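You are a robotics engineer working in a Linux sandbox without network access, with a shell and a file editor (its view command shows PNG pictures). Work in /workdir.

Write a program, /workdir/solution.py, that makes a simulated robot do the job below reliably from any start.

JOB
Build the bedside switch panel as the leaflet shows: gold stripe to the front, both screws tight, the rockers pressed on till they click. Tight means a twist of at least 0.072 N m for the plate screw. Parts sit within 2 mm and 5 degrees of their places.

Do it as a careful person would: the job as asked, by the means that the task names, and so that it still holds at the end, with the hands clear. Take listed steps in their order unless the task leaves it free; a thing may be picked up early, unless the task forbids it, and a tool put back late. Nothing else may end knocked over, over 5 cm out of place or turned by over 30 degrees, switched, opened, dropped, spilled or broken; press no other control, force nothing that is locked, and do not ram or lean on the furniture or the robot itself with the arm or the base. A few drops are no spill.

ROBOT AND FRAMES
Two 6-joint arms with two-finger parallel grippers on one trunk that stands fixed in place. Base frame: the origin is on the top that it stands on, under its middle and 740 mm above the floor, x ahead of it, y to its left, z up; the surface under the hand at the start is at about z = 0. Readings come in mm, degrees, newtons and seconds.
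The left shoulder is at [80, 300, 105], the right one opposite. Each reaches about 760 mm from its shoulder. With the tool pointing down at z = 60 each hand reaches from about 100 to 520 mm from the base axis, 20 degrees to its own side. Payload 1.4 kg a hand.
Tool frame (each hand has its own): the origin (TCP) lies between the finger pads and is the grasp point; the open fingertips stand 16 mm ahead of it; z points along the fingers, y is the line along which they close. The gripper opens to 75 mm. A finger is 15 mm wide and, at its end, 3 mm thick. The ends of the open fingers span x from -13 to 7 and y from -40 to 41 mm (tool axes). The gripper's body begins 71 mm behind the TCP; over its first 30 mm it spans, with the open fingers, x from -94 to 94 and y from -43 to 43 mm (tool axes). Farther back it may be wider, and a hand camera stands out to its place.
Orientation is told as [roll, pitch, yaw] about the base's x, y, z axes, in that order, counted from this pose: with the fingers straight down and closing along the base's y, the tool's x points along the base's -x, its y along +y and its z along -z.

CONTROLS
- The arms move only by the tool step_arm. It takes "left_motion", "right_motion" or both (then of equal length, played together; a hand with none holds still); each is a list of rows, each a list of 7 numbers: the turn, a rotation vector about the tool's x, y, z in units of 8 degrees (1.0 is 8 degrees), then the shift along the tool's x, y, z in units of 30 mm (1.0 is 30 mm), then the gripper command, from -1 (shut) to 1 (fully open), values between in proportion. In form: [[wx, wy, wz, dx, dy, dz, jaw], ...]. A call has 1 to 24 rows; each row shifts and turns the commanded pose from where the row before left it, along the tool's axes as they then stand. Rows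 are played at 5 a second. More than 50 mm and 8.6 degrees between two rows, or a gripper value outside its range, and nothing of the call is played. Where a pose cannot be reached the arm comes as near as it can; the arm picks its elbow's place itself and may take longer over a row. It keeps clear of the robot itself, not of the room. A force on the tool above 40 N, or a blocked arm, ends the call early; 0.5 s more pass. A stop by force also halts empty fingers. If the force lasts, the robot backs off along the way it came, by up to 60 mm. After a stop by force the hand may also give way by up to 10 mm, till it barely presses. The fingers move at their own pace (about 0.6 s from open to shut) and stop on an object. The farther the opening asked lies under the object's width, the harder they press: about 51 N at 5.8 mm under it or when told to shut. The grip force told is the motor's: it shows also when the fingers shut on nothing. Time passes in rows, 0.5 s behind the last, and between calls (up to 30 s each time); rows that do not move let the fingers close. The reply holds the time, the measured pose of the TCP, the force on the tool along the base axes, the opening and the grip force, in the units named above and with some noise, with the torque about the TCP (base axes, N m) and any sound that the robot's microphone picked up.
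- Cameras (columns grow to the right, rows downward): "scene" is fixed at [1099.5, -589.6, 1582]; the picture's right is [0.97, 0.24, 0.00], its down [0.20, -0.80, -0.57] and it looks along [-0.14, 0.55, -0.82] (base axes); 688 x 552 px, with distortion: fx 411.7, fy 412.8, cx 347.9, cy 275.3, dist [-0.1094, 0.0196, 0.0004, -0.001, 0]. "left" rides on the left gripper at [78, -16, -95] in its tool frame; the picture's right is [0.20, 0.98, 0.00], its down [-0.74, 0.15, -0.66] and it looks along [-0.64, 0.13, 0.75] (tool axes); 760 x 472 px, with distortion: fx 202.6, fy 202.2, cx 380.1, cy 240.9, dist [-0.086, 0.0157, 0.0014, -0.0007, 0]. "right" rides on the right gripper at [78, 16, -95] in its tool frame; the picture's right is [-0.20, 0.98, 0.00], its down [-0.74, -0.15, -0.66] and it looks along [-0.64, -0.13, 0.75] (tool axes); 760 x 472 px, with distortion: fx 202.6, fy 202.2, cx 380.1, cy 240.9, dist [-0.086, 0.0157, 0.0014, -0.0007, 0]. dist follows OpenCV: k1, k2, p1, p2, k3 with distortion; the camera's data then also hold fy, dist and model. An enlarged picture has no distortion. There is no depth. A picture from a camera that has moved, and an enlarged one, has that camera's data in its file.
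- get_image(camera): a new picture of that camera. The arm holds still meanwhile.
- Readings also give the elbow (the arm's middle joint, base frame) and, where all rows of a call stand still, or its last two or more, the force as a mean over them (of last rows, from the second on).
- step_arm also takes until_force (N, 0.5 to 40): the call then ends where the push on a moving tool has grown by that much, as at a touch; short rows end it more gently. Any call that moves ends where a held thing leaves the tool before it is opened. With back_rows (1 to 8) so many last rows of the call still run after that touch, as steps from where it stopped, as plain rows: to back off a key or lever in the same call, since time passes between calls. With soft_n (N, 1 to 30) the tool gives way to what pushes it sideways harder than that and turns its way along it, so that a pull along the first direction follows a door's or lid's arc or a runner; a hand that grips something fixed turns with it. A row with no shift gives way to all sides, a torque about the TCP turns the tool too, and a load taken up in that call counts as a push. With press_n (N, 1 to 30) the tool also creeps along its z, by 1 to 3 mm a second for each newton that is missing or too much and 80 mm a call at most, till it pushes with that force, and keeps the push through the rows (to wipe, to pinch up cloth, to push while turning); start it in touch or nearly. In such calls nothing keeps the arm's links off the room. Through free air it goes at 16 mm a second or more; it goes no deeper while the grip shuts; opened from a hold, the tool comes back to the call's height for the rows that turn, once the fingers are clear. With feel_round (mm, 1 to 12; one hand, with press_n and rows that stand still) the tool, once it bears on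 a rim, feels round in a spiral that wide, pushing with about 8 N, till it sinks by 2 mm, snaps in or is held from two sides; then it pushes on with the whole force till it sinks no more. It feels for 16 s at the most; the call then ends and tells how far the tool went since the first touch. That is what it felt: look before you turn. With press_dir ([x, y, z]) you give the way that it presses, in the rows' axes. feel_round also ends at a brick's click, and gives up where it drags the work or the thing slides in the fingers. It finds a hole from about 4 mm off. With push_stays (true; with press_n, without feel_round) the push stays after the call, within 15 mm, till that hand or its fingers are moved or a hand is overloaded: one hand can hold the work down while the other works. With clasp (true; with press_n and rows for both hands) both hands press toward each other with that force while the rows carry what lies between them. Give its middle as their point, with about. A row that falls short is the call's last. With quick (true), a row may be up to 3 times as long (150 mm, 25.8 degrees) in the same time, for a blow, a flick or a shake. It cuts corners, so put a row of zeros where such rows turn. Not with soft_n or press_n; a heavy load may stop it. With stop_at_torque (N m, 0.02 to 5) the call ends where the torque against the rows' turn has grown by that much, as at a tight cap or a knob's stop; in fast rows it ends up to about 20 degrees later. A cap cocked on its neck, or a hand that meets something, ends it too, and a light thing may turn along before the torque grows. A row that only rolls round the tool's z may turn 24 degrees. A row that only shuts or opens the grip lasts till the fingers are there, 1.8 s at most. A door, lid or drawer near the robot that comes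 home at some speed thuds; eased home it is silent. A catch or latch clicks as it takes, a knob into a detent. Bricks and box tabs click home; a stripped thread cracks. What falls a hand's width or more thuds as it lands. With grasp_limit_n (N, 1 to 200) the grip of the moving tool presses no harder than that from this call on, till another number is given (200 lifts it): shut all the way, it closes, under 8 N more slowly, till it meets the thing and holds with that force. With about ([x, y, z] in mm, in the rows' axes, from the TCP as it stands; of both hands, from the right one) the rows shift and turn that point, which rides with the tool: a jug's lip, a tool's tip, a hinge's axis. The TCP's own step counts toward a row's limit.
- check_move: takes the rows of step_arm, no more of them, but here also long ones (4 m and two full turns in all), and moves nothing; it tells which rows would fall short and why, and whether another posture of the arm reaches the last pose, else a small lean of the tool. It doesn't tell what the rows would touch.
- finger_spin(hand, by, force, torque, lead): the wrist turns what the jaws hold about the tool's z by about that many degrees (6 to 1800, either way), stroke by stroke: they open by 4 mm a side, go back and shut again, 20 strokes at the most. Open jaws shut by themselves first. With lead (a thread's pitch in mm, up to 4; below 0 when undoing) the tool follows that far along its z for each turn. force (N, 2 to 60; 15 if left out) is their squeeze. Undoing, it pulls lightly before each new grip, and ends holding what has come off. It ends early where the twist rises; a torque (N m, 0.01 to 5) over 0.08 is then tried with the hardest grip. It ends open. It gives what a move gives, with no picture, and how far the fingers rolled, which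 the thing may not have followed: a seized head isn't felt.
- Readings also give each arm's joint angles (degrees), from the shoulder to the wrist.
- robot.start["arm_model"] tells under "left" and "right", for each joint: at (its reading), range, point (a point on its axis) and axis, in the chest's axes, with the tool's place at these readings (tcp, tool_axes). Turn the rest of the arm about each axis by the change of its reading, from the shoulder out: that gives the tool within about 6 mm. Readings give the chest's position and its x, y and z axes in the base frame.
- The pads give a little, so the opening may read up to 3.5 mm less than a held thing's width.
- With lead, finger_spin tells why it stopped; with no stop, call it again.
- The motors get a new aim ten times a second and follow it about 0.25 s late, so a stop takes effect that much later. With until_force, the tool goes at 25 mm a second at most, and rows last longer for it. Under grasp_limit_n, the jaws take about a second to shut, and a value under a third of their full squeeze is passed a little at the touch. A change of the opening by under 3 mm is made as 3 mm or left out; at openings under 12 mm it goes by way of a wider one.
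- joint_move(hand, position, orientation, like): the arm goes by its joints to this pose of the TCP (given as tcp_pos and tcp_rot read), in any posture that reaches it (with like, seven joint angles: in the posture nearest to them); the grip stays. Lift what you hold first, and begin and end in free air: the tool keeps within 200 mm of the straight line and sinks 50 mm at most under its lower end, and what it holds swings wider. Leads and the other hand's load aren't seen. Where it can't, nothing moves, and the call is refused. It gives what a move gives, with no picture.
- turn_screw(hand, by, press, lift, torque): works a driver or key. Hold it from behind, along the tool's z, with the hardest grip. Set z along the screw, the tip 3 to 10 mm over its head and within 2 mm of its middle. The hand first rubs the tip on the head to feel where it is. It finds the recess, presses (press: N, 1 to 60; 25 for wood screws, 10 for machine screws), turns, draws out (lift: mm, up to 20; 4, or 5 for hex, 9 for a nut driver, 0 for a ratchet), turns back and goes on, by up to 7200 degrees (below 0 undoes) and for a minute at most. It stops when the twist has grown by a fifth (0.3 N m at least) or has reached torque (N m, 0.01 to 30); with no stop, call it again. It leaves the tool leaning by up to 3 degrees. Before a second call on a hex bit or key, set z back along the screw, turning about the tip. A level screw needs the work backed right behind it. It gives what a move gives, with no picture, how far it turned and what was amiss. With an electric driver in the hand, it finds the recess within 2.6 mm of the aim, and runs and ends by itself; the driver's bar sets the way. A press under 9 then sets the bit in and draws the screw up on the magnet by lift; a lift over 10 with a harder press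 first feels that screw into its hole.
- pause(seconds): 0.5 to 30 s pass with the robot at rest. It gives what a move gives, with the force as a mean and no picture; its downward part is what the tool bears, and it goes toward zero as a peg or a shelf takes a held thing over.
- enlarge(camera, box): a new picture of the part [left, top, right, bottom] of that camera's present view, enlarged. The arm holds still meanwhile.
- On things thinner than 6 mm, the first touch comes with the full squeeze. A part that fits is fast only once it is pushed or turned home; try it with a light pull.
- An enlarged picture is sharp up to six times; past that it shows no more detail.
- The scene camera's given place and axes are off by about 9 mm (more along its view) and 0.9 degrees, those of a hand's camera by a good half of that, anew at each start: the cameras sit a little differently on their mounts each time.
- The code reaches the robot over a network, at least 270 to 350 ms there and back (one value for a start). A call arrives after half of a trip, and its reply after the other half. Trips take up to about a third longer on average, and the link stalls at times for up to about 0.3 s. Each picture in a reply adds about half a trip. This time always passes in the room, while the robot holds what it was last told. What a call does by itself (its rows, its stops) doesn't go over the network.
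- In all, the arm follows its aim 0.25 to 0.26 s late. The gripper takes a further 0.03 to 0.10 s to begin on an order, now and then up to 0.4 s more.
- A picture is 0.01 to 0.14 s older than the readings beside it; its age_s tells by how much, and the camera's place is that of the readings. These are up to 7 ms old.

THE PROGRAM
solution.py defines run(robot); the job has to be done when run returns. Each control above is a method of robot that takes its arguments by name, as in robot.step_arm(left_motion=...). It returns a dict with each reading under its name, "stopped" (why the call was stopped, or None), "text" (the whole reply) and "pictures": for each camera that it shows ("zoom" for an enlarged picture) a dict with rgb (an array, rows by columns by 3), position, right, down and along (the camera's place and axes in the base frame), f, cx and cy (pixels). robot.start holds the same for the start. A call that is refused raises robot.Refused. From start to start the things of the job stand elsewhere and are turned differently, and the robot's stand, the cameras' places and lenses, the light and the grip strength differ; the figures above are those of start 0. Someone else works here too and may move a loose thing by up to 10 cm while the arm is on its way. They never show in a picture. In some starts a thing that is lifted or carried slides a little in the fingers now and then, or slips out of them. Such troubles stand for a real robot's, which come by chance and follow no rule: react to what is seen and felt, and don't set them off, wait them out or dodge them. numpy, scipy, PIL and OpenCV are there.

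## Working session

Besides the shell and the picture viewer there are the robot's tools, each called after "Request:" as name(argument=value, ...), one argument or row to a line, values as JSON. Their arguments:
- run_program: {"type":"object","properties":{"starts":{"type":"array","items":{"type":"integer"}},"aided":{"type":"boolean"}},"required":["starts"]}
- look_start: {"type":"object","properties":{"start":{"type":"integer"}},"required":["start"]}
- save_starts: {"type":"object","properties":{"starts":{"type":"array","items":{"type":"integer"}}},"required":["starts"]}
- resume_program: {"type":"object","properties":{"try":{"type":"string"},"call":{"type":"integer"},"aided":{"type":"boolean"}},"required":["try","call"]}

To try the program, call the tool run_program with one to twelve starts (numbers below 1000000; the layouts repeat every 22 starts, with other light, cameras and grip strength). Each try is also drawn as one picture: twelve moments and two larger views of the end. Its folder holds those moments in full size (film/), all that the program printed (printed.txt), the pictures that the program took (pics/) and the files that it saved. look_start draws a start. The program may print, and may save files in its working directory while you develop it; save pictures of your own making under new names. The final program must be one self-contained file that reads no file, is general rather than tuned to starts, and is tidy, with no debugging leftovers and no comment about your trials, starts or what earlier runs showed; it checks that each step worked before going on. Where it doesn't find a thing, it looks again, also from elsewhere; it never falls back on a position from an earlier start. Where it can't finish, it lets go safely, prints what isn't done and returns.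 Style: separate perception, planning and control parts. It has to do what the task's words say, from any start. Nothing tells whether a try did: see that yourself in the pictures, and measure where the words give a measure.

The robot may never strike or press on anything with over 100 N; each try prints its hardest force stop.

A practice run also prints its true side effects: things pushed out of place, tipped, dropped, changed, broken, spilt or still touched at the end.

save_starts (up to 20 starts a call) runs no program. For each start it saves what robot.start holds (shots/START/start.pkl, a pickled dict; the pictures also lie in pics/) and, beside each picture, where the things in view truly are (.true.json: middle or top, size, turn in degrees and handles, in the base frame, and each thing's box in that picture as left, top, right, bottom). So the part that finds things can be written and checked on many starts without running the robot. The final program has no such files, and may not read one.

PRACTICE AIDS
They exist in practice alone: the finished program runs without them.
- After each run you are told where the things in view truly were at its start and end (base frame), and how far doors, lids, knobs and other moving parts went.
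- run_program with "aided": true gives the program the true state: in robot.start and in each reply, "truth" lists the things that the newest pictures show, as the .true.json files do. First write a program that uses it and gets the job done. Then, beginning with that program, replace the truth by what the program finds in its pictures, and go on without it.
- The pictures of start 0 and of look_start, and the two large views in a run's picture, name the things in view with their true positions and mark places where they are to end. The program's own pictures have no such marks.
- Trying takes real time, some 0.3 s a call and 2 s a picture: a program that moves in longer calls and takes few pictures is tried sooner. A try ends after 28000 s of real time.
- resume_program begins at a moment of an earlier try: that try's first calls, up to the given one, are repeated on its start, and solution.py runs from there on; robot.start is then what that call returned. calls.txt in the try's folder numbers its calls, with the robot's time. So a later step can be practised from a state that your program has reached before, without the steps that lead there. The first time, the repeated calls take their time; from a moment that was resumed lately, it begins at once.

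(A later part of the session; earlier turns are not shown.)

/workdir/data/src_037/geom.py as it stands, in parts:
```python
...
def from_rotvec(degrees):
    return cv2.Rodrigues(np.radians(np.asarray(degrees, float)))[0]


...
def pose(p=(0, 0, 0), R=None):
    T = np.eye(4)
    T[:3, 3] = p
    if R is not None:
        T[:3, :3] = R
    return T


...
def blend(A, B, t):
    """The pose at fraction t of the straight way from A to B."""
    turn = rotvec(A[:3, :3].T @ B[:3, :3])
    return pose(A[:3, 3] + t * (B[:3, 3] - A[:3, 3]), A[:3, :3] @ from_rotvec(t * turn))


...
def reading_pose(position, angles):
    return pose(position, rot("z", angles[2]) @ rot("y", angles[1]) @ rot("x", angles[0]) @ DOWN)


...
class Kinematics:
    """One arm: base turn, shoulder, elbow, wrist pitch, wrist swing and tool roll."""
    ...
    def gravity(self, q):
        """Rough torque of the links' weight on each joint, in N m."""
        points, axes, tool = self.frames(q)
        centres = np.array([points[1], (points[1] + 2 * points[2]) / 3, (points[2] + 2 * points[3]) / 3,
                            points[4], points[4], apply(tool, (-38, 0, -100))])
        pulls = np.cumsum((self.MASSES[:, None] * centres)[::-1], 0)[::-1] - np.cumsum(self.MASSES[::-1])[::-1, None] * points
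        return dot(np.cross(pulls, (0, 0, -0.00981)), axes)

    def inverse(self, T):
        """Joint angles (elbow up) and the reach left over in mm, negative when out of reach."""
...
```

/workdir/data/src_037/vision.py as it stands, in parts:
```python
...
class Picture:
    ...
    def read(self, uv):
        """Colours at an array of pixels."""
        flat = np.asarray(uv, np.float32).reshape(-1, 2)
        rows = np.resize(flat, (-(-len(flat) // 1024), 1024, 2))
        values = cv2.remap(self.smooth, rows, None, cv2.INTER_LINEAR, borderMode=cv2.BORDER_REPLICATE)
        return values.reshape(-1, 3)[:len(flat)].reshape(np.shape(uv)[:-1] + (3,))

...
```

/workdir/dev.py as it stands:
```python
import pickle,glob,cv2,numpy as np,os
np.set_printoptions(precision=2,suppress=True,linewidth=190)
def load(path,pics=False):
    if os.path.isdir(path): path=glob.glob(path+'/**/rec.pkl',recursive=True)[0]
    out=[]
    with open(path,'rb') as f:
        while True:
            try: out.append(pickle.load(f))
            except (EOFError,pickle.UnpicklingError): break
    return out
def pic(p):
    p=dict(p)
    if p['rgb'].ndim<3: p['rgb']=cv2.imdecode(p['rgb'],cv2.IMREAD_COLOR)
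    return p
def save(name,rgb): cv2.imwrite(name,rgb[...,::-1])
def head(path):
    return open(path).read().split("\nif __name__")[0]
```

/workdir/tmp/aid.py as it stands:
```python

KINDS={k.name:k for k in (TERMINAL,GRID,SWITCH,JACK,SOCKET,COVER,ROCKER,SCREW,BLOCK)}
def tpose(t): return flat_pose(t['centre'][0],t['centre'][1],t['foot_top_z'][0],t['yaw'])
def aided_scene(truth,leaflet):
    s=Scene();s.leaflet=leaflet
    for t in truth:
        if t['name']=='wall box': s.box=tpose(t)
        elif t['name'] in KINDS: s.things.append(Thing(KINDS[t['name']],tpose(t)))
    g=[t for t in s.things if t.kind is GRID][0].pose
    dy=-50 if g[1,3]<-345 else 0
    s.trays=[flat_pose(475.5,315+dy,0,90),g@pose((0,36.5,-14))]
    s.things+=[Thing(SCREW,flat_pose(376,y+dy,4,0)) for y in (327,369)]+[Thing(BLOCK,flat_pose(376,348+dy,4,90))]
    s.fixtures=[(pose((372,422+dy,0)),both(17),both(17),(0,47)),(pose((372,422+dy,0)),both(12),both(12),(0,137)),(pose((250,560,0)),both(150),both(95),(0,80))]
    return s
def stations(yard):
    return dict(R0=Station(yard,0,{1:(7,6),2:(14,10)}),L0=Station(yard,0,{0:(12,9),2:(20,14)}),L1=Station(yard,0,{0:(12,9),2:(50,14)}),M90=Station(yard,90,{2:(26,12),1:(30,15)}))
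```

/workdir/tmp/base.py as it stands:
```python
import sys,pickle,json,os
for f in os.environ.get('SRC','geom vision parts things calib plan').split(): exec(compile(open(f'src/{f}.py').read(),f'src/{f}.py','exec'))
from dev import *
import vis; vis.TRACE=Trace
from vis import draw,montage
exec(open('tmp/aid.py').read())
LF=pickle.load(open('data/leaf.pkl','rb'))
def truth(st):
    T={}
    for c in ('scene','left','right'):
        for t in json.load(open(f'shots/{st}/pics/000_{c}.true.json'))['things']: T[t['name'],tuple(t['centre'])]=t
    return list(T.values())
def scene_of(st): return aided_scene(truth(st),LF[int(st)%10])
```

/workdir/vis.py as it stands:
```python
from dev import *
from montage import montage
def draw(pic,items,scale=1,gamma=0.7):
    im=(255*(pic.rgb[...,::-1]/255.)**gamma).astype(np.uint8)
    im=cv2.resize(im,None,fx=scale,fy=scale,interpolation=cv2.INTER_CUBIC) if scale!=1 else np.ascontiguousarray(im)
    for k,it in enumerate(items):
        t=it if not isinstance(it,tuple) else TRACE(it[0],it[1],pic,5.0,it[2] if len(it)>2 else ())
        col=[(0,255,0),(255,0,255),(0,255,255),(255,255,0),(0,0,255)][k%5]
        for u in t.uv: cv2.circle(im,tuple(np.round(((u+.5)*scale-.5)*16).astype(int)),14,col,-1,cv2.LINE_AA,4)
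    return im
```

```bash
cd /workdir; cat > tmp/j3.py <<'E'
import sys,os,glob
os.environ['SRC']='geom vision parts things calib'
exec(open('tmp/base.py').read())
K=Kinematics('left');FR=np.array([[0.4, 0.42, 0.45, 0.85, 0.8, 0.85], [0, 0.115, 0.11, 0, 0, 0]])
def std(row): return pose(row[3:6]*30,from_rotvec(row[:3]*8))
M={'std':std,'r2':lambda r:std(np.round(r,2)),'r3':lambda r:std(np.round(r,3)),
 'turnfirst':lambda r:pose(np.zeros(3),from_rotvec(r[:3]*8))@pose(r[3:6]*30),
 'mid':lambda r:pose(from_rotvec(r[:3]*4)@(r[3:6]*30),from_rotvec(r[:3]*8)),
 'clip':lambda r:std(np.clip(r,-1.5,1.5))}
out={}
for run in sys.argv[1:]:
    L=load('runs/'+run);seq=[]
    for n,name,kw,r,w in L:
        if name.startswith('note:') or 'left_tcp_pos' not in r: continue
        seq.append((n,name,kw,{k:v for k,v in r.items() if k!='pictures'}))
    out[run]=seq
    res={}
    for m,fn in M.items():
        cmd=None;E=[];q0=None
        for n,name,kw,r in seq:
            T=reading_pose(r['left_tcp_pos'],r['left_tcp_rot']);q=K.inverse(T)[0]
            if name=='joint_move': cmd=reading_pose(kw['position'],kw['orientation']) if kw['hand']=='left' else None
            elif name=='step_arm':
                bad=bool(r.get('stopped')) or 'out of reach' in r['text']
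                if 'left_motion' in kw and cmd is not None:
                    C=[cmd]
                    for row in kw['left_motion']: C.append(C[-1]@fn(np.array(row)))
                    cmd=C[-1]
                    if len(C)>=5 and not bad and T[2,3]>88:
                        Q=np.array([K.inverse(c)[0] for c in C[-5:]]);last=Q[-1]-Q[0];band=FR[0]+FR[1]*np.abs(K.gravity(q))
                        for j in range(6):
                            if abs(last[j])>1.5 and (np.diff(Q[:,j])*np.sign(last[j])>-.06).all() and abs(q[j]-q0[j])>1.5: E.append(Q[-1,j]-q[j]-np.sign(last[j])*band[j])
                if bad: cmd=None
            q0=q
        res[m]=np.sqrt(np.mean(np.square(E)))
    print(run,' '.join(f'{m} {v:.2f}' for m,v in res.items()),len(E))
pickle.dump(out,open('data/seq.pkl','wb'))
E
time ./py tmp/j3.py 037_start99 037_start108 036_start79 037_start90 037_start91 037_start88; grep -n "def twist" -A8 src/geom.py; grep -n "def blend" -A6 src/geom.py; grep -n "def rotvec" -A8 src/geom.py;  grep -n "def from_rotvec" -A8 src/geom.py; grep -n "class Kinematics" -A75 src/geom.py src/calib.py | cut -d- -f3- 
```

```text
037_start99 std 0.85 r2 2.96 r3 0.78 turnfirst 31.20 mid 10.75 clip 0.85 445
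037_start108 std 0.62 r2 2.06 r3 0.77 turnfirst 63.92 mid 32.43 clip 0.62 521
036_start79 std 1.03 r2 2.75 r3 1.20 turnfirst 19.13 mid 8.43 clip 1.03 439
037_start90 std 0.36 r2 1.19 r3 0.36 turnfirst 12.00 mid 6.29 clip 0.36 218
037_start91 std 0.45 r2 1.10 r3 0.45 turnfirst 18.43 mid 8.02 clip 0.45 356
037_start88 std 0.49 r2 1.25 r3 0.50 turnfirst 19.00 mid 11.55 clip 0.49 309
85:def twist(T):
86-    """Shift and rotation vector of a pose, as six numbers."""
87-    return np.r_[T[:3, 3], rotvec(T)]
88-
89-
90-def from_twist(v):
91-    return pose(v[:3], from_rotvec(v[3:]))
92-
93-
94:def blend(A, B, t):
95-    """The pose at fraction t of the straight way from A to B."""
96-    turn = rotvec(A[:3, :3].T @ B[:3, :3])
97-    return pose(A[:3, 3] + t * (B[:3, 3] - A[:3, 3]), A[:3, :3] @ from_rotvec(t * turn))
98-
99-
100-def spread(a, b, step):
44:def rotvec(R):
45-    return np.degrees(Rotation.from_matrix(R[:3, :3]).as_rotvec())
46-
47-
48-def pose(p=(0, 0, 0), R=None):
49-    T = np.eye(4)
50-    T[:3, 3] = p
51-    if R is not None:
52-        T[:3, :3] = R
40:def from_rotvec(degrees):
41-    return cv2.Rodrigues(np.radians(np.asarray(degrees, float)))[0]
42-
43-
44-def rotvec(R):
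45-    return np.degrees(Rotation.from_matrix(R[:3, :3]).as_rotvec())
46-
47-
48-def pose(p=(0, 0, 0), R=None):
src/geom.py:113:class Kinematics:
    """One arm: base turn, shoulder, elbow, wrist pitch, wrist swing and tool roll."""

    LOW = np.array([-148.0, -88.0, 2.0, -88.0, 2.0, -118.0])
    HIGH = np.array([173.0, 118.0, 175.0, 88.0, 178.0, 118.0])
    MASSES = np.array([0.0, 1.5, 1.0, 0.35, 0.0, 0.7])
    SHOULDER = (20.0, 105.0)
    UPPER, FORE, WRIST, HAND, OFFSET = 264.0, (245.0, 60.0), 74.0, 166.3, 44.0

    def __init__(self, side):
        self.sign = 1.0 if side == "left" else -1.0
        self.base = np.array([60.0, 300.0 * self.sign, 0.0])

    def frames(self, q):
        """Point and axis of each joint, and the tool's pose."""
        s = self.sign
        R1 = rot("z", -s * q[0])
        R2 = R1 @ rot("y", q[1])
        R3 = R2 @ rot("y", q[2] - 90)
        R4 = R3 @ rot("y", q[3] - 90)
        R5 = R4 @ rot("x", s * (q[4] - 90))
        R6 = R5 @ rot("z", s * q[5])
        p2 = self.base + R1 @ [self.SHOULDER[0], 0, self.SHOULDER[1]]
        p3 = p2 + R2[:, 2] * self.UPPER
        p4 = p3 + R3 @ [self.FORE[0], 0, self.FORE[1]]
        p5 = p4 - R4[:, 2] * self.WRIST
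        tcp = p5 + R6 @ [-self.OFFSET, 0, -self.HAND]
        points = np.array([self.base, p2, p3, p4, p5, p5])
        axes = np.array([-s * R1[:, 2], R1[:, 1], R1[:, 1], R1[:, 1], s * R4[:, 0], s * R5[:, 2]])
        return points, axes, pose(tcp, R6 @ DOWN)

    def forward(self, q):
        return self.frames(q)[2]

    def gravity(self, q):
        """Rough torque of the links' weight on each joint, in N m."""
        points, axes, tool = self.frames(q)
        centres = np.array([points[1], (points[1] + 2 * points[2]) / 3, (points[2] + 2 * points[3]) / 3,
                            points[4], points[4], apply(tool, (-38, 0, -100))])
        pulls = np.cumsum((self.MASSES[:, None] * centres)[::-1], 0)[::-1] - np.cumsum(self.MASSES[::-1])[::-1, None] * points
        return dot(np.cross(pulls, (0, 0, -0.00981)), axes)

    def inverse(self, T):
        """Joint angles (elbow up) and the reach left over in mm, negative when out of reach."""
        s = self.sign
        x, z = T[:3, 0], T[:3, 2]
        p5 = T[:3, 3] - self.OFFSET * x - self.HAND * z - self.base
        heading = np.arctan2(p5[1], p5[0])
        out = np.array([np.cos(heading), np.sin(heading), 0.0])
        side = np.array([-out[1], out[0], 0.0])
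        lean = np.arctan2(z @ out, -z[2])
        swing = np.arcsin(np.clip(z @ side, -1, 1))
        axis5 = np.cos(lean) * out + [0, 0, np.sin(lean)]
        roll = np.arctan2(np.cross(axis5, -x) @ -z, axis5 @ -x)
        r = p5 @ out - self.WRIST * np.sin(lean) - self.SHOULDER[0]
        h = p5[2] + self.WRIST * np.cos(lean) - self.SHOULDER[1]
        fore, span = np.hypot(*self.FORE), np.hypot(r, h)
        bend = np.arccos(np.clip((span ** 2 - self.UPPER ** 2 - fore ** 2) / (2 * self.UPPER * fore), -1, 1))
        q2 = np.arctan2(r, h) - np.arctan2(fore * np.sin(bend), self.UPPER + fore * np.cos(bend))
        q3 = bend + np.arctan2(self.FORE[1], self.FORE[0])
        q = np.degrees([-s * heading, q2, q3, np.pi - lean - q2 - q3, np.pi / 2 + s * swing, s * roll])
        return q, self.UPPER + fore - span

    def margin(self, T):
        """Room left at this pose, in degrees, to the nearest joint limit or the stretched elbow."""
        q, spare = self.inverse(T)
        return min((q - self.LOW).min(), (self.HIGH - q).min(), (spare - 8.0) * 0.7)
real	0m12.090s
user	0m11.625s
sys	0m0.517s
```

```bash
cd /workdir; cat > tmp/j4.py <<'E'
import sys,os,glob
os.environ['SRC']='geom vision parts things calib'
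exec(open('tmp/base.py').read())
K=Kinematics('left');FR=np.array([[0.4, 0.42, 0.45, 0.85, 0.8, 0.85], [0, 0.115, 0.11, 0, 0, 0]])
D=pickle.load(open('data/seq.pkl','rb'))
def score(seq,fn,full=False):
        cmd=None;E=[];q0=None
        for n,name,kw,r in seq:
            T=reading_pose(r['left_tcp_pos'],r['left_tcp_rot']);q=K.inverse(T)[0]
            if name=='joint_move': cmd=reading_pose(kw['position'],kw['orientation']) if kw['hand']=='left' else None
            elif name=='step_arm':
                bad=bool(r.get('stopped')) or 'out of reach' in r['text']
                if 'left_motion' in kw and cmd is not None:
                    C=[cmd]
                    for row in kw['left_motion']: C.append(C[-1]@fn(np.array(row)))
                    cmd=C[-1]
                    if len(C)>=5 and not bad and T[2,3]>88:
                        Q=np.array([K.inverse(c)[0] for c in C[-5:]]);last=Q[-1]-Q[0];band=FR[0]+FR[1]*np.abs(K.gravity(q))
                        for j in range(6):
                            if abs(last[j])>1.5 and (np.diff(Q[:,j])*np.sign(last[j])>-.06).all() and abs(q[j]-q0[j])>1.5: E.append((n,j,Q[-1,j]-q[j]-np.sign(last[j])*band[j]))
                if bad: cmd=None
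            q0=q
        E=np.array(E)
        return E if full else np.sqrt(np.mean(np.square(E[:,2])))
if __name__=='__main__':
  for run,seq in D.items():
    print(run,'rot',' '.join(f"{k}:{score(seq,lambda r:pose(r[3:6]*30,from_rotvec(r[:3]*k))):.2f}" for k in(7.96,7.98,8,8.01,8.0214,8.03,8.04)),'| tr',' '.join(f"{k}:{score(seq,lambda r:pose(r[3:6]*k,from_rotvec(r[:3]*8))):.2f}" for k in(29.9,30.1)))
E
time ./py tmp/j4.py
```

```text
037_start99 rot 7.96:0.69 7.98:0.64 8:0.85 8.01:1.02 8.0214:1.24 8.03:1.42 8.04:1.63 | tr 29.9:0.81 30.1:0.92
037_start108 rot 7.96:0.99 7.98:0.66 8:0.62 8.01:0.74 8.0214:0.94 8.03:1.11 8.04:1.34 | tr 29.9:0.63 30.1:0.63
036_start79 rot 7.96:1.01 7.98:0.98 8:1.03 8.01:1.09 8.0214:1.18 8.03:1.27 8.04:1.38 | tr 29.9:1.03 30.1:1.04
037_start90 rot 7.96:0.56 7.98:0.42 8:0.36 8.01:0.37 8.0214:0.42 8.03:0.47 8.04:0.54 | tr 29.9:0.38 30.1:0.40
037_start91 rot 7.96:1.09 7.98:0.71 8:0.45 8.01:0.46 8.0214:0.59 8.03:0.74 8.04:0.96 | tr 29.9:0.47 30.1:0.49
037_start88 rot 7.96:0.56 7.98:0.46 8:0.49 8.01:0.56 8.0214:0.65 8.03:0.74 8.04:0.84 | tr 29.9:0.50 30.1:0.52
real	0m14.240s
user	0m14.233s
sys	0m0.087s
```

```bash
cd /workdir; grep -n "in_step\|resume()" src/*.py; cat src/bench.py
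```

```text
src/arm.py:38:        self.command, self.in_step, self.opening = self.q, False, self.width
src/arm.py:120:        if not self.in_step:
src/arm.py:121:            self.command, self.in_step = np.clip(self.q, Kinematics.LOW + 2, Kinematics.HIGH - 2), True
src/arm.py:127:                self.command, self.in_step = self.q, False
src/arm.py:143:                self.command, self.strain, self.in_step = self.q, np.zeros(6), False
src/arm.py:182:            self.resume()
src/arm.py:210:            self.resume()
src/bench.py:23:        arm.in_step &= self.active is arm
src/screw.py:178:            arm.resume()
src/survey.py:35:            arm.resume()


# ======================================================================================
# Control: looking at the box and moving it
# ======================================================================================


class Bench:
    """Both arms and the table."""

    REST = np.array([-4.0, 8.0, 78.0, 72.0, 90.0, 0.0])
    YARD = ((340, 640), (-200, 200))

    def __init__(self, robot):
        self.robot, self.scene, self.yard = robot, Scene(), None
        self.arms = self.left, self.right = Arm(robot, "left"), Arm(robot, "right")
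        self.active, self.friction, self.leaflets = None, Pushes.DRAG, {}

    def use(self, arm):
        """Clear the table for this arm, whose commanded pose may have changed while the other one worked."""
        if self.active not in (None, arm):
            self.park(self.active)
        arm.in_step &= self.active is arm
        self.active, self.scene.leaflet = arm, self.leaflets[arm.side]
        return arm

    def park(self, arm):
        arm.travel(arm.calibration.tool(self.REST), self.scene.obstacles())

    def warily(self, plan, gives=Scene.GIVES):
        """What `plan` finds with the most room kept to the leaflet, or None."""
        for self.scene.give in gives:
            found = plan()
            if found:
                return found
        return None

    def face(self, arm, points, distances, skip=0):
        """Take the hand to where its camera sees these points well."""
        obstacles = self.scene.obstacles()
        for T in viewpoints(arm.calibration, arm.frame, arm.q, points, distances):
            if arm.reaches(T, obstacles, max(arm.width, arm.opening), spare=6):
                skip -= 1
                if skip < 0:
                    return arm.travel(T, obstacles)
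        raise Trouble("there is no place to look from")

    def see_box(self, arm, shift, turn, guesses=()):
        """Find the box again: within `shift` mm and `turn` degrees of where it should be or of other guesses, else anywhere."""
        scene, shape = self.scene, self.scene.assembly_shape()
        offsets = lattice(x=(shift, 3), y=(shift, 3), z=(3, 3), yaw=(turn, 1.5))

        def candidates(pictures):
            yield from (scene.box, *guesses)
            for T in scan(shape, pictures, self.YARD, 0, 5, 4):
                yield flat_pose(*T[:3, 3], yaw_of(scene.box) + wrap(yaw_of(T) - yaw_of(scene.box), 180))

        for attempt in range(4):
            rim = apply(scene.box, [(x, y * (1 + attempt), 40) for x in np.linspace(-140, 140, 7) for y in both(56)])
            self.face(self.use(arm), rim, (190, 240, 300), skip=8 * attempt)
            shot = arm.look(None)
            for guess in candidates(shot.pictures):
                fit = locate(shape, guess, shot.pictures, offsets, 2.5, [shift, shift, 3, 0.7, 0.7, turn])
                self.robot.note('box', guess=scene.box, fit=fit.pose, support=fit.support, amount=fit.amount) #dev
                if fit.support > 0.6 - 0.02 * attempt and fit.amount > 40:
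                    key = object()
                    arm.survey.add(key, 0.0, shot, fit)
                    arm.survey.adjust()
                    scene.box = level_pose(arm.survey.places[key], 0)
                    return
        raise Trouble("the box is not to be seen")

    def push(self, push):
        """Make one push with shut fingers and see what came of it; False if no arm can make it."""
        scene, pushes = self.scene, self.yard.pushes
        length, first = pushes.length[push], scene.box
        last = placed(carried(state_of(first), pushes.result[push]))
        stroke = self.warily(lambda: self.yard.stroke_for(push, last), Scene.GIVES[:3])
        if not stroke:
            return False
        arm, way, normals = stroke
        start = shifted(way[0], -8 * normals[0])
        self.use(arm).opening = 0
        arm.travel(shifted(start, 30 * Z), scene.obstacles())
        arm.glide(start, 14)
        felt = arm.shove(way, normals, 0.85 * self.friction * pushes.share[push], 20, length > 50)
        if felt is not None:
            self.friction += min(length / 200, 0.4) * (np.clip(felt / pushes.share[push], 4, 16) - self.friction)
        away = shifted(pose(arm.tool[:3, 3], way[-1][:3, :3]), -8 * normals[-1])
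        arm.glide(away, 12)
        arm.glide(shifted(away, 30 * Z), 20)
        self.robot.note('push', before=first, after=last, side=arm.side, length=length, give=scene.give, felt=felt and felt / pushes.share[push], friction=self.friction) #dev
        scene.box = last
        self.see_box(arm, 10 + 0.12 * length, 4 + 0.05 * length, [blend(first, last, t) for t in (0.66, 0.33, 0)])
        return True

    def drag(self, station):
        """Pinch a wall of the open box and draw it toward a station, as far as one grip allows; False if no arm can."""
        scene, opening = self.scene, WALL + 12
        route = self.yard.route(state_of(scene.box), station.state)
        hold = self.warily(lambda: self.yard.hold_for(route, opening), Scene.GIVES[1:4])
        if not hold:
            return False
        arm, grip, count = hold
        self.use(arm).opening = opening
        arm.travel(arm.over(scene.box @ grip.pose, 35), scene.obstacles())
        arm.glide(scene.box @ grip.pose, 12)
        arm.fingers(0)
        held = inv(arm.tool) @ scene.box
        first = scene.box #dev
        stops = [*range(5, count - 3, 8), count - 1] if abs(arm.width - WALL) < 2.5 else []
        for begin, end in zip([0] + stops + stops[-1:] * 2, stops + stops[-1:] * 2):
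            state = state_of(arm.tool @ held)
            if begin == end and np.linalg.norm(wrap(route[end] - state) * (1, 1, 2)) < 5:
                break
            states = np.vstack([state, route[min(begin + 1, end):end + 1]])
            path = [arm.joints(placed(s) @ inv(held)) for s in states[1:]]
            loads = [friction(a, b) for a, b in zip(states, states[1:])]
            if not arm.drive(path, 10, [arm.bias(self.friction * load, held[:3, 3], q) for load, q in zip(loads, path)]):
                break
            short = wrap(route[end] - state_of(arm.tool @ held))
            gives = arm.jacobian(held[:3, 3]) @ arm.bias(loads[-1], held[:3, 3])
            work = loads[-1][[0, 1, 5]] * (1, 1, np.pi / 180)
            self.friction = np.clip(self.friction + 0.6 * (work @ short) / (work @ gives[[0, 1, 5]]), 3, 20)
        scene.box = placed(state_of(arm.tool @ held))
        self.robot.note('drag', before=first, after=scene.box, goal=route[count - 1], side=arm.side, width=arm.width, count=(count, len(route)), give=scene.give) #dev
        arm.glide(arm.tool)
        arm.release(opening, 35)
        self.see_box(arm, 18, 9)
        return True

    def move_box(self, place, slack):
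        """Bring the box as near to a station as may be, unless it lies within `slack` times that station's play."""
        barred, pushes, moves = [], self.yard.pushes, 0
        for _ in range(70):
            state, station = state_of(self.scene.box), Station(self.yard, *place)
            if station.miss(state) < (min(slack, 1) + moves / 40 if moves else slack):
                return
            if self.scene.holds(COVER) or not self.drag(station):
                push = self.yard.plan(state, station.miss, barred)
                if push is None:
                    return
                longer = np.where((pushes.point == pushes.point[push]).all(1), pushes.length - pushes.length[push], np.nan)
                if not self.push(push):
                    barred += list(np.flatnonzero(longer >= 0))
                    continue
                moved = np.linalg.norm(wrap(state_of(self.scene.box) - state) * (1, 1, 2)) > 4
                barred = [] if moved else barred + list(np.flatnonzero(longer <= 0))
            moves += 1
```

```bash
cd /workdir; cat src/build.py src/job.py
```

```text
# ======================================================================================
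# Control: taking the parts up and fitting them
# ======================================================================================


class Builder(Surveyor):
    """Fits every part but the screws."""

    NUDGES, PRESSES = (4, 8), (7, 11, 15, 18, 21, 24, 27, 30, 34, 38, 43, 48)

    def __init__(self, robot):
        super().__init__(robot)
        self.failed = []

    @staticmethod
    def close_up(arm, kind, *points):
        return arm.look(None if kind in (GRID, COVER) else np.vstack(points))

    def sight(self, arm, thing):
        """Where a loose thing lies as the arm's camera sees it from here."""
        kind = thing.kind
        for shift in (5, 12):
            shot = self.close_up(arm, kind, apply(thing.pose, kind.corners_out(shift + 2, shift + 2, 2)))
            fit = spot(arm.calibration, shot, kind.shape, thing.pose, shift, shift)
            self.robot.note('sight', kind=kind.name, guess=thing.pose, fit=fit.pose, support=fit.support, amount=fit.amount, camera=shot.camera, tool=arm.tool, width=arm.width) #dev
            if fit.support > 0.28 + shift / 200 and fit.amount > 25:
                break
        else:
            raise Trouble(f"the {kind.name} is not where it was")
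        seen = inv(shot.camera) @ fit.pose
        if thing.pose[2, 3] in (0, TRAY_FLOOR, BATTENS):
            arm.survey.add(object(), thing.pose[2, 3], shot, fit)
            arm.survey.adjust()
        T = arm.aim(shot).camera @ seen
        thing.pose = level_pose(T, thing.pose[2, 3])
        return level_pose(T, T[2, 3])

    def in_hand(self, arm, thing, held, shot, shift, margin):
        """The held thing's pose in the tool's frame; a new fit has to beat the known one by `margin`."""
        shape, tool = thing.kind.shape, shot.camera @ inv(arm.calibration.lens)
        best = refine(shape, tool @ held, shot.pictures, PINNED)
        for reach, lead in ((shift, margin), (7, 0.08)):
            fit = spot_held(shot, shape, tool, held, reach)
            best = fit if fit.support > best.support + lead and fit.amount > 20 else best
            if best.support > 0.5:
                break
        self.robot.note('held', kind=thing.kind.name, guess=tool @ held, fit=best.pose, support=best.support, amount=best.amount, camera=shot.camera, tool=tool, width=arm.width) #dev
        if best.support < 0.27 or not arm.holding:
            raise Trouble(f"the {thing.kind.name} is not in the hand")
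        held = inv(tool) @ best.pose
        arm.carry(thing.kind, held)
        return held

    def pick(self, arm, thing, grip):
        """Take a thing up and return its pose in the tool's frame."""
        kind, rise = thing.kind, 0.0
        self.use(arm).opening = Handling(self.scene, arm, thing).opening(grip, thing.pose) or min(grip.width + 7, 75)
        arm.travel(arm.over(thing.pose @ grip.pose, 30), self.scene.obstacles())
        for attempt in range(3):
            T = self.sight(arm, thing)
            arm.land(shifted(T @ grip.pose, rise * Z), arm.over(T @ grip.pose, 12), TIP, (2.0, 1.0))
            opening = arm.opening
            arm.fingers(0)
            if abs(arm.width - grip.width + 1.5) < 3.5:
                break
            self.robot.note('misgrip', width=arm.width, wanted=grip.width) #dev
            rise += 1.5 * (arm.width > grip.width)
            arm.release(max(opening, arm.width + 6))
        else:
            raise Trouble(f"the {kind.name} was not gripped")
        held = grip.squared(inv(arm.tool) @ T)
        arm.take(thing)
        arm.glide(arm.over(arm.tool, 35), 12)
        return self.in_hand(arm, thing, held, self.close_up(arm, kind, apply(arm.tool @ held, kind.corners_out(5, 5, 3))), 3.0, -1)

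    def set_down(self, arm, thing, held, T):
        arm.travel(arm.over(T @ inv(held), 25), self.scene.obstacles(thing))
        held = self.in_hand(arm, thing, held, arm.look(apply(arm.tool @ held, thing.kind.corners_out(5, 5, 3))), 1.0, 0.05)
        arm.glide(shifted(T @ inv(held), -1.5 * Z), 8)
        thing.pose = level_pose(arm.tool @ held, T[2, 3])
        arm.release(arm.width + 13)

    def empty_hand(self, arm):
        """Put what the hand holds back where it was taken from, or lower it where it is, and lift the fingers clear."""
        if arm.holding:
            thing, origin, _ = arm.taken
            self.scene.give = Scene.GIVES[-1]
            obstacles = self.scene.obstacles(thing)
            try:
                arm.glide(arm.over(arm.tool, 25))
                arm.travel(arm.over(origin, 25), obstacles)
                arm.glide(origin, 8)
            except Trouble:
                for _ in range(5):
                    arm.glide(shifted(arm.tool, -max(arm.clearance(arm.tool, obstacles, arm.width), 0) * Z))
        arm.release(max(arm.width + 10, 16))

    def aim_at(self, arm, thing, held, seat, box, shift):
        """From over the seat: the box's pose as the camera sees it, and the thing's pose in the hand."""
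        kind = thing.kind
        mouth = kind.corners_out(14, 10, 0) * (1, 1, 0) + kind.entry * Z
        shot = self.close_up(arm, kind, apply(box @ seat, mouth), apply(arm.tool @ held, kind.corners))
        held = self.in_hand(arm, thing, held, shot, 1.0, 0.05)
        shape = Shape().add(self.scene.assembly_shape(), inv(seat))
        fit = spot(arm.calibration, shot, shape, box @ seat, shift, 1.0, [(kind.shape, arm.tool @ held)])
        self.robot.note('seat', kind=kind.name, guess=box @ seat, fit=fit.pose, support=fit.support, amount=fit.amount, camera=shot.camera, tool=arm.tool, width=arm.width, held=held, seat=seat, inside=[(t.kind.name, t.seat) for t in self.scene.things if t.seat is not None]) #dev
        if fit.support < 0.34 or np.hypot(*(fit.pose - box @ seat)[:2, 3]) > 7.5:
            raise Trouble("the box is not where it was")
        return fit.pose @ inv(seat), held

    def insert(self, arm, placing, held):
        """Lower a held thing into its seat, one corner first; returns the box's pose as the arm sees it."""
        thing, kind, seat, box = placing.thing, placing.thing.kind, placing.seat, self.scene.box

        def over(height, side=np.zeros(3)):
            return shifted(box @ seat @ kind.dipped(side @ seat[:3, :3]) @ inv(held), height * Z)

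        def offset():
            return apply(inv(box), (arm.tool @ held)[:3, 3]) - seat[:3, 3]

        first = np.array([-1.0, 1.0, 0]) * (kind.plug is not None)
        arm.travel(arm.over(over(kind.entry, first), 18), self.scene.obstacles(thing))
        box, held = self.aim_at(arm, thing, held, seat, box, 6)
        for attempt in range(8):
            side = first * (1, (-1) ** (attempt // 2), 0)
            arm.land(over(kind.entry + 4, side), arm.over(over(kind.entry + 4, side), 10), held[:3, 3], (1.5, 2.0))
            box, held = self.aim_at(arm, thing, held, seat, box, 1.5)
            short, point, snaps = Handling(self.scene, arm, thing).short(seat @ inv(held), arm.width), held[:3, 3], arm.snaps
            log = [offset()] #dev
            arm.glide(over(kind.entry - 2, side), 4)
            log.append(offset()) #dev
            if side.any():
                arm.bear([-2 * Z, -3 * Z, -Z], point)
                for strength in (1, 1.45, 1.9):
                    way = strength * box[:3, :3] @ (side * ((-1.6, -2.0, 0) if kind.hollow else (2.5, 3.2, 0)))
                    arm.bear([0.6 * way - 2 * Z, way - 2 * Z, way - 2 * Z, way - 4 * Z, 0.6 * way - 4 * Z, 0.2 * way - 3 * Z], point)
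                    if not kind.hollow or offset() @ side < 1 or offset()[2] < 2.6:
                        break
                    log.append(offset()) #dev
            log.append(offset()) #dev
            arm.glide(over(short - 1), 3, (-2 * Z, point))
            log.append(offset()) #dev
            if kind is not ROCKER or offset()[2] > 2.1:
                if offset()[2] > short + 1.5:
                    arm.bear([-4 * Z, -6 * Z, -6 * Z, -3 * Z], point)
                arm.bear([-Z, 0 * Z], point)
            log.append(offset()) #dev
            limit = 2.9 if kind is ROCKER else max(short + 2.5, kind.entry - min(4.5, 0.6 * kind.entry))
            if kind is ROCKER and offset()[2] < limit:
                self.press(arm, point, self.PRESSES, snaps)
                log.append(offset()) #dev
            self.robot.note('insert', kind=kind.name, log=np.array(log), short=short) #dev
            if offset()[2] < limit + 5 * (arm.snaps > snaps):
                return box
        raise Trouble(f"the {kind.name} does not go in")

    def press(self, arm, point, forces, snaps):
        """Press down with a point of the tool, harder and harder, till more snaps than these have been heard."""
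        borne = 0
        for force in forces:
            if arm.snaps > snaps:
                break
            borne = force * arm.bear([(1.5 - force) * Z] + [-force * Z] * 3, point)
            if not borne:
                break
        self.robot.note('press', force=borne, snapped=arm.snaps > snaps, read=arm.force) #dev
        if borne:
            arm.bear([-borne * share * Z for share in (0.6, 0.3, 0.1, 0)], point)

    def poke(self, arm, placing, T, snaps):
        """Press on the middle of a thing that stands at T, with shut fingers."""
        kind, R = placing.thing.kind, (T @ placing.grip.pose)[:3, :3]
        heights = SHUT_FINGERS @ R[2]
        point = SHUT_FINGERS[heights < heights.min() + 0.5].mean(0)
        touch = pose(apply(T, kind.high[2] * Z) - R @ point, R)
        arm.glide(arm.over(touch, 14))
        arm.fingers(0)
        arm.land(shifted(touch, 3 * Z), arm.over(touch, 12), point, (1.5, 1.5))
        arm.glide(shifted(touch, -2 * Z), 3)
        self.press(arm, point, self.PRESSES if kind is ROCKER else self.NUDGES, snaps)
        arm.glide(arm.over(touch, 20))
        arm.fingers(placing.grip.width + 8)
        arm.glide(arm.over(T @ placing.grip.pose, 30))

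    def inspect(self, arm, thing, seat):
        """A fitted thing's pose in its seat's frame, and the seat's pose as the arm sees it."""
        kind, rest = thing.kind, Shape().add(self.scene.assembly_shape(thing), inv(thing.seat))
        for attempt in range(3):
            if attempt == 1 and kind not in (GRID, COVER):
                self.see_box(arm, 20, 8)
                seat = self.scene.box @ thing.seat
            region = apply(seat, kind.corners_out(14, 10, 2))
            if attempt:
                self.face(arm, region, (150, 190, 240), skip=10 * (attempt - 1))
            shot = self.close_up(arm, kind, region)
            fit, frame = spot_seated(arm.calibration, shot, kind.shape, rest, seat)
            self.robot.note('check', kind=kind.name, guess=frame, fit=frame @ fit.pose, support=fit.support, amount=fit.amount, camera=shot.camera, tool=arm.tool, width=arm.width) #dev
            if fit.support > 0.36 - 0.04 * attempt and fit.amount > 20:
                self.scene.box = level_pose(frame @ inv(thing.seat), 0)
                return fit.pose, frame
        self.scene.things.remove(thing)
        raise Trouble(f"the {kind.name} is not to be seen in its place")

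    def settled(self, arm, placing, seat, snaps):
        """Whether a thing that was let go is home, if need be after a press; if not, it counts as loose again."""
        thing = placing.thing
        for attempt in range(3):
            seen, seat = self.inspect(arm, thing, seat)
            if arm.snaps > snaps if thing.kind is ROCKER else seen[2, 3] < 1.8 + 0.3 * attempt:
                return True
            if thing.kind in (GRID, COVER) or attempt == 2:
                break
            self.poke(arm, placing, seat @ seen, snaps)
        thing.pose, thing.seat = level_pose(seat @ seen, (seat @ seen)[2, 3]), None
        return False

    def fetch(self, arm, kind, seat):
        """Choose a thing of this kind and take it up as its seat needs; returns the placing and the thing's pose in the hand."""
        for thing in self.scene.loose(kind):
            if not thing.front_known:
                thing.pose, thing.front_known = self.turned_right(arm, kind, thing.pose), True
        placing = best_placing(self.scene, arm, kind, seat, self.failed)
        if placing is None:
            raise Trouble(f"no {kind.name} is found within reach")
        self.robot.note('choice', kind=kind.name, cost=placing.cost, grip=(placing.grip.turn, placing.grip.lean, placing.grip.centre, placing.short), first=placing.first and (placing.first.turn, placing.first.lean), staging=placing.staging, give=self.scene.give) #dev
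        if placing.first:
            self.set_down(arm, placing.thing, self.pick(arm, placing.thing, placing.first), placing.staging)
        return placing, self.pick(arm, placing.thing, placing.grip)

    def fit_part(self, arm, kind, seat):
        placing, held = self.fetch(arm, kind, seat)
        self.failed.append(placing.grip)
        for attempt in range(3):
            if attempt:
                held = self.pick(arm, placing.thing, placing.grip)
            snaps = arm.snaps
            box = self.insert(arm, placing, held)
            placing.thing.seat = placing.seat
            arm.release(placing.grip.width + (4 if placing.short else 8))
            if self.settled(arm, placing, box @ placing.seat, snaps):
                self.failed.clear()
                return
        raise Trouble(f"the {kind.name} does not go home")


# ======================================================================================
# The job
# ======================================================================================

# Stations for the box: its yaw and its gaps to two of the yard's fences, each with the play allowed.
BESIDE_RIGHT = (0, 5), {1: (7, 6), 2: (14, 10)}
BESIDE_LEFT = (0, 5), {0: (12, 9), 2: (20, 14)}
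CROSSWISE = (90, 5), {2: (26, 12), 1: (30, 15)}
NEAR_LEFT = (-2, 6.5), {0: (15, 12), 2: (32, 22)}

# The leaflet's steps: the kind of part, which of its seats, the arm and the station.
STEPS = [(TERMINAL, 0, "right", BESIDE_RIGHT), (GRID, 0, "right", BESIDE_RIGHT),
         *((SWITCH, slot, "left", BESIDE_LEFT) for slot in range(5)),
         (JACK, 0, "left", BESIDE_LEFT), (SOCKET, 0, "left", BESIDE_LEFT), (COVER, 0, "right", CROSSWISE),
         (SCREW, 1, "left", CROSSWISE), (SCREW, 0, "left", NEAR_LEFT),
         *((ROCKER, slot, "left", NEAR_LEFT) for slot in range(4, -1, -1))]


class Job(Finisher):
    """Takes the steps in their order, and looks at the table afresh where one fails."""

    ATTEMPTS, PATIENCE = 6, 6000  # for each step; seconds after which a failed step is not tried again
    ELBOW_ROOM = {"right": 24, "left": -18}  # the y at which the leaflet is out of that arm's way

    def __init__(self, robot):
        super().__init__(robot)
        self.todo, self.station, self.worker = list(STEPS), None, None

    def attempt(self, kind, seat, arm, station, again):
        for side in self.arms:
            if side.leant or side is arm and (again or not self.complete(arm, [kind])):
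                self.look_round(side)
        if again or station is not self.station:
            self.see_box(arm if again else self.active, 10, 4)
        in_the_way = (self.leaflets[arm.side][1, 3] - self.ELBOW_ROOM[arm.side]) * arm.kinematics.sign > 11
        if in_the_way and (arm is not self.worker or again == 2):
            if self.station not in (None, station) and not self.scene.holds(COVER):
                self.drag(Station(self.yard, *station))
            self.slide_leaflet(arm, self.ELBOW_ROOM[arm.side])
        self.move_box(station, 2.2 if station is self.station and not again else max(1 - 0.15 * again, 0.6))
        self.station, self.worker = station, arm
        if self.active is not arm:
            self.see_box(self.use(arm), 10, 4)
        if kind is SCREW:
            self.fit_screw(arm, seat)
        else:
            self.fit_part(arm, kind, seat)

    def take_step(self, kind, index, side, station):
        for again in range(self.ATTEMPTS):
            try:
                self.attempt(kind, kind.seats[index], getattr(self, side), station, again)
                print(f"{kind.name[:2]}{self.robot.n}", end=" ") #dev
                return
            except (*MISHAPS, self.robot.Refused) as trouble:
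                where(trouble) #dev
                print(self.robot.n, end=" ") #dev
                print(f"{kind.name}: {trouble}")
                self.empty_hand(self.active)
            if self.active.time > self.PATIENCE:
                break
        raise Trouble(f"the {kind.name} could not be fitted")

    def work(self):
        self.get_bearings()
        while self.todo:
            self.take_step(*self.todo[0])
            self.todo.pop(0)

    def put_leaflet_back(self):
        for attempt in range(3):
            if self.homes and np.linalg.norm((self.leaflets["left"] - self.homes["left"])[:2, 3]) > 24:
                self.slide_leaflet(self.left, self.homes["left"][1, 3])

    def stand_back(self):
        if self.active is not None:
            self.empty_hand(self.active)
            self.park(self.active)


def run(robot):
    robot = Rec(robot) #dev
    job = Job(robot)
    for part in (job.work, job.put_leaflet_back, job.stand_back):
        try:
            part()
        except (*MISHAPS, robot.Refused) as trouble:
            where(trouble) #dev
            print(f"Stopped: {trouble}.")
    left = [f"{kind.name} {index + 1}" if len(kind.seats) > 1 else kind.name for kind, index, _, _ in job.todo]
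    print(f"Not done: {', '.join(left)}." if left else "The panel is built.")
```

```bash
cd /workdir; cat > tmp/j5.py <<'E'
import sys,os,glob
os.environ['SRC']='geom vision parts things calib'
exec(open('tmp/base.py').read())
K=Kinematics('left');FR=np.array([[0.4, 0.42, 0.45, 0.85, 0.8, 0.85], [0, 0.115, 0.11, 0, 0, 0]])
D=pickle.load(open('data/seq.pkl','rb'))
def std(row): return pose(row[3:6]*30,from_rotvec(row[:3]*8))
def score(seq,fn=std,after=lambda c,T:c,first=lambda p,o,T:reading_pose(p,o),full=False):
        cmd=None;E=[];q0=None
        for n,name,kw,r in seq:
            T=reading_pose(r['left_tcp_pos'],r['left_tcp_rot']);q=K.inverse(T)[0]
            if name=='joint_move': cmd=first(kw['position'],kw['orientation'],T) if kw['hand']=='left' else None
            elif name=='step_arm':
                bad=bool(r.get('stopped')) or 'out of reach' in r['text']
                if 'left_motion' in kw and cmd is not None:
                    C=[cmd]
                    for row in kw['left_motion']: C.append(C[-1]@fn(np.array(row)))
                    cmd=C[-1]
                    if len(C)>=5 and not bad and T[2,3]>88:
                        Q=np.array([K.inverse(c)[0] for c in C[-5:]]);last=Q[-1]-Q[0];band=FR[0]+FR[1]*np.abs(K.gravity(q))
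                        for j in range(6):
                            if abs(last[j])>1.5 and (np.diff(Q[:,j])*np.sign(last[j])>-.06).all() and abs(q[j]-q0[j])>1.5: E.append((n,j,Q[-1,j]-q[j]-np.sign(last[j])*band[j]))
                    cmd=after(cmd,T)
                if bad: cmd=None
            q0=q
        E=np.array(E)
        return E if full else np.sqrt(np.mean(np.square(E[:,2])))
if __name__=='__main__':
  for run,seq in D.items():
    s=run+' leak '+' '.join(f"{k}:{score(seq,after=lambda c,T:blend(c,T,k)):.2f}" for k in(0,0.005,0.02,.05))
    s+=' | r4 %.2f'%score(seq,fn=lambda r:std(np.round(r,4)))+' f32 %.2f'%score(seq,fn=lambda r:std(r.astype('f4').astype(float)))
    s+=' f16 %.2f'%score(seq,fn=lambda r:std(r.astype('f2').astype(float)))
    s+=' | jm-meas %.2f'%score(seq,first=lambda p,o,T:T)
    s+=' | dead '+' '.join('%.2f'%score(seq,fn=lambda r:std(r*np.r_[[np.linalg.norm(r[:3]*8)>k]*3,1,1,1])) for k in(.006,.02,.057))
    print(s)
E
time ./py tmp/j5.py; ./py - <<'E'
import pickle,collections
D=pickle.load(open('data/seq.pkl','rb'));s=D['037_start99']
print(collections.Counter(tuple(sorted(k for k in kw)) for n,name,kw,r in s))
for n,name,kw,r in s:
    if name=='joint_move': print(n,kw['hand'][0],end='; ')
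n,name,kw,r=[x for x in s if x[1]=='joint_move'][3];print(kw,r['text'])
E
```

```text
Counter({('left_motion',): 1067, ('right_motion',): 142, ('left_motion', 'stop_at_torque'): 58, ('hand', 'like', 'orientation', 'position'): 16, (): 1})
1 l; 14 r; 27 r; 108 l; 633 r; 685 l; 757 l; 827 l; 836 l; 862 r; 889 l; 1143 l; 1160 l; 1188 l; 1211 r; 1222 l; {'hand': 'left', 'position': [395.09999999999997, 324.9, 231.19999999999982], 'orientation': [0.1000000000000061, -26.599999999999973, 4.000000000000001], 'like': [-4.2, 3.2, 0.0, 77.8, 72.3, 90.0, -0.2]} time_s: 267.8
left_tcp_pos: [396.9, 323.9, 241.3]
left_tcp_rot: [0.6, -28.9, 3.3]
left_wrist_force: [-0.1, -0.6, 0.6]
left_torque: [0.04, 0.0, 0.01]
left_width: 75.0
left_grasp_force: 0.0
left_joint angles: [-3.9, 2.3, 0.0, 77.1, 71.7, 90.3, -0.5]
left_elbow: [91.1, 301.9, 369.0]
right_tcp_pos: [405.0, -323.7, 204.9]
right_tcp_rot: [0.1, -21.9, -4.2]
right_wrist_force: [3.0, -0.3, 1.6]
right_torque: [0.05, 0.03, 0.0]
right_width: 15.9
right_grasp_force: 0.0
right_joint angles: [-3.9, 8.0, 0.0, 77.8, 72.2, 90.1, 0.3]
right_elbow: [116.9, -303.7, 366.1]
chest position: [-0.0, 0.1, 104.8]
chest axes: [[1.0, 0.0, 0.0], [0.0, 1.0, 0.0], [0.0, 0.0, 1.0]]Traceback (most recent call last):
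  File "/workdir/tmp/j5.py", line 33, in <module>
    s+=' | dead '+' '.join('%.2f'%score(seq,fn=lambda r:std(r*np.r_[[np.linalg.norm(r[:3]*8)>k]*3,1,1,1])) for k in(.006,.02,.057))
                  ~~~~~~~~^^^^^^^^^^^^^^^^^^^^^^^^^^^^^^^^^^^^^^^^^^^^^^^^^^^^^^^^^^^^^^^^^^^^^^^^^^^^^^^^^^^^^^^^^^^^^^^^^^^^^^^^^
  File "/workdir/tmp/j5.py", line 33, in <genexpr>
    s+=' | dead '+' '.join('%.2f'%score(seq,fn=lambda r:std(r*np.r_[[np.linalg.norm(r[:3]*8)>k]*3,1,1,1])) for k in(.006,.02,.057))
                                  ~~~~~^^^^^^^^^^^^^^^^^^^^^^^^^^^^^^^^^^^^^^^^^^^^^^^^^^^^^^^^^^^^^^^^^^^
  File "/workdir/tmp/j5.py", line 16, in score
    for row in kw['left_motion']: C.append(C[-1]@fn(np.array(row)))
                                                 ~~^^^^^^^^^^^^^^^
  File "/workdir/tmp/j5.py", line 33, in <lambda>
    s+=' | dead '+' '.join('%.2f'%score(seq,fn=lambda r:std(r*np.r_[[np.linalg.norm(r[:3]*8)>k]*3,1,1,1])) for k in(.006,.02,.057))
                                                            ~^~~~~~~~~~~~~~~~~~~~~~~~~~~~~~~~~~~~~~~~~~~
ValueError: operands could not be broadcast together with shapes (7,) (6,) 

real	0m4.125s
user	0m4.233s
sys	0m0.059s
```

```bash
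cd /workdir; sed -i 's/\]\*3,1,1,1\]/]*3,1,1,1,1]/' tmp/j5.py; time ./py tmp/j5.py
```

```text
037_start99 leak 0:0.85 0.005:0.71 0.02:0.66 0.05:0.67 | r4 0.87 f32 0.85 f16 0.85 | jm-meas 1.42 | dead 0.86 1.09 1.48
037_start108 leak 0:0.62 0.005:0.54 0.02:0.51 0.05:0.52 | r4 0.61 f32 0.62 f16 0.60 | jm-meas 0.71 | dead 0.63 0.66 0.72
036_start79 leak 0:1.03 0.005:0.58 0.02:0.55 0.05:0.59 | r4 1.03 f32 1.03 f16 1.03 | jm-meas 1.17 | dead 1.02 0.95 0.97
037_start90 leak 0:0.36 0.005:0.39 0.02:0.46 0.05:0.49 | r4 0.36 f32 0.36 f16 0.36 | jm-meas 0.60 | dead 0.36 0.36 0.41
037_start91 leak 0:0.45 0.005:0.44 0.02:0.45 0.05:0.49 | r4 0.45 f32 0.45 f16 0.45 | jm-meas 0.76 | dead 0.45 0.45 0.47
037_start88 leak 0:0.49 0.005:0.50 0.02:0.60 0.05:0.72 | r4 0.49 f32 0.49 f16 0.50 | jm-meas 0.76 | dead 0.50 0.51 0.65
real	0m20.781s
user	0m20.820s
sys	0m0.083s
```

```bash
cd /workdir; cat > tmp/j6.py <<'E'
exec(open('tmp/j5.py').read().replace("__name__=='__main__'","0"))
for run,lo,hi in(('037_start99',108,640),('037_start99',889,1143),('036_start79',100,1000)):
  E=score(D[run],full=True);print(run)
  for a in range(lo,hi,(hi-lo)//18):
    m=(E[:,0]>=a)&(E[:,0]<a+(hi-lo)//18)
    print(a,' '.join(f"{np.median(E[m&(E[:,1]==j),2]):5.2f}" if (m&(E[:,1]==j)).any() else '  -  ' for j in range(6)),m.sum())
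E
./py tmp/j6.py
```

```text
037_start99
108 -0.01 -0.24 -0.08 -0.08 -0.36  0.27 39
137   -     -   -0.37  0.39   -    0.03 4
166 -0.14  0.24 -0.28   -     -   -0.31 5
195   -     -   -0.98  0.41   -     -   2
224  0.11  0.12 -0.61  0.29   -    0.13 8
253   -     -     -     -     -     -   0
282  0.03  0.08 -0.66  0.37   -     -   13
311   -     -   -1.23  0.73   -     -   2
340 -0.10   -   -1.48  0.78   -   -0.21 6
369   -    0.36 -1.57  0.93  0.13 -0.14 7
398   -     -   -1.83  1.18   -   -0.12 5
427   -    0.39 -1.34  0.63  0.07   -   11
456   -     -   -1.22  0.70 -0.08   -   12
485   -     -   -1.62  0.97 -0.10   -   9
514 -0.06   -   -2.04  1.19 -0.13 -0.11 17
543   -     -   -2.15   -     -   -0.30 2
572   -    1.82 -2.64  2.27   -     -   12
601   -    1.13 -2.33  1.70  0.22 -0.50 11
630 -0.26   -     -     -    0.06 -0.14 3
037_start99
889  0.10   -     -     -     -    0.03 3
903   -   -0.25 -0.30 -0.02 -0.13   -   16
917   -     -     -     -     -     -   0
931   -     -     -     -     -     -   0
945   -     -     -     -     -     -   0
959   -     -     -     -     -     -   0
973   -     -     -     -     -     -   0
987   -     -     -     -     -     -   0
1001   -     -     -     -     -     -   0
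1015   -     -     -     -     -     -   0
1029   -     -     -     -     -     -   0
1043   -     -     -     -     -     -   0
1057   -     -     -     -     -     -   0
1071   -     -     -     -     -     -   0
1085   -     -     -     -     -     -   0
1099   -     -   -2.44  1.30   -     -   2
1113   -     -   -2.66  1.22   -   -0.17 5
1127   -     -     -     -     -     -   0
1141   -     -     -     -     -     -   0
036_start79
100   -     -     -     -     -     -   0
150  0.18 -0.02 -0.13  0.09 -0.48  0.20 42
200  0.33 -0.22 -0.51  0.27   -    0.22 15
250  0.22  0.14 -0.89  0.55   -   -0.04 8
300  0.11  0.62 -1.41  0.69   -   -0.24 9
350  0.14   -   -0.91  0.49   -   -0.09 18
400   -     -   -0.36 -0.11  0.13   -   27
450  0.09   -   -0.28  0.01   -    0.13 5
500 -0.02  0.05 -0.14 -0.01 -0.44  0.31 38
550   -     -     -    0.18   -    0.28 3
600   -     -     -     -     -     -   0
650   -     -    0.60 -0.41   -   -0.41 5
700 -0.42 -0.69   -     -   -0.53 -0.01 6
750  0.14 -0.17 -0.55  0.11  0.00 -0.28 13
800  0.03   -   -0.24 -0.08   -    0.03 11
850   -     -     -     -     -     -   0
900   -     -     -     -     -     -   0
950   -     -    0.94 -1.24   -   -0.38 10
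```

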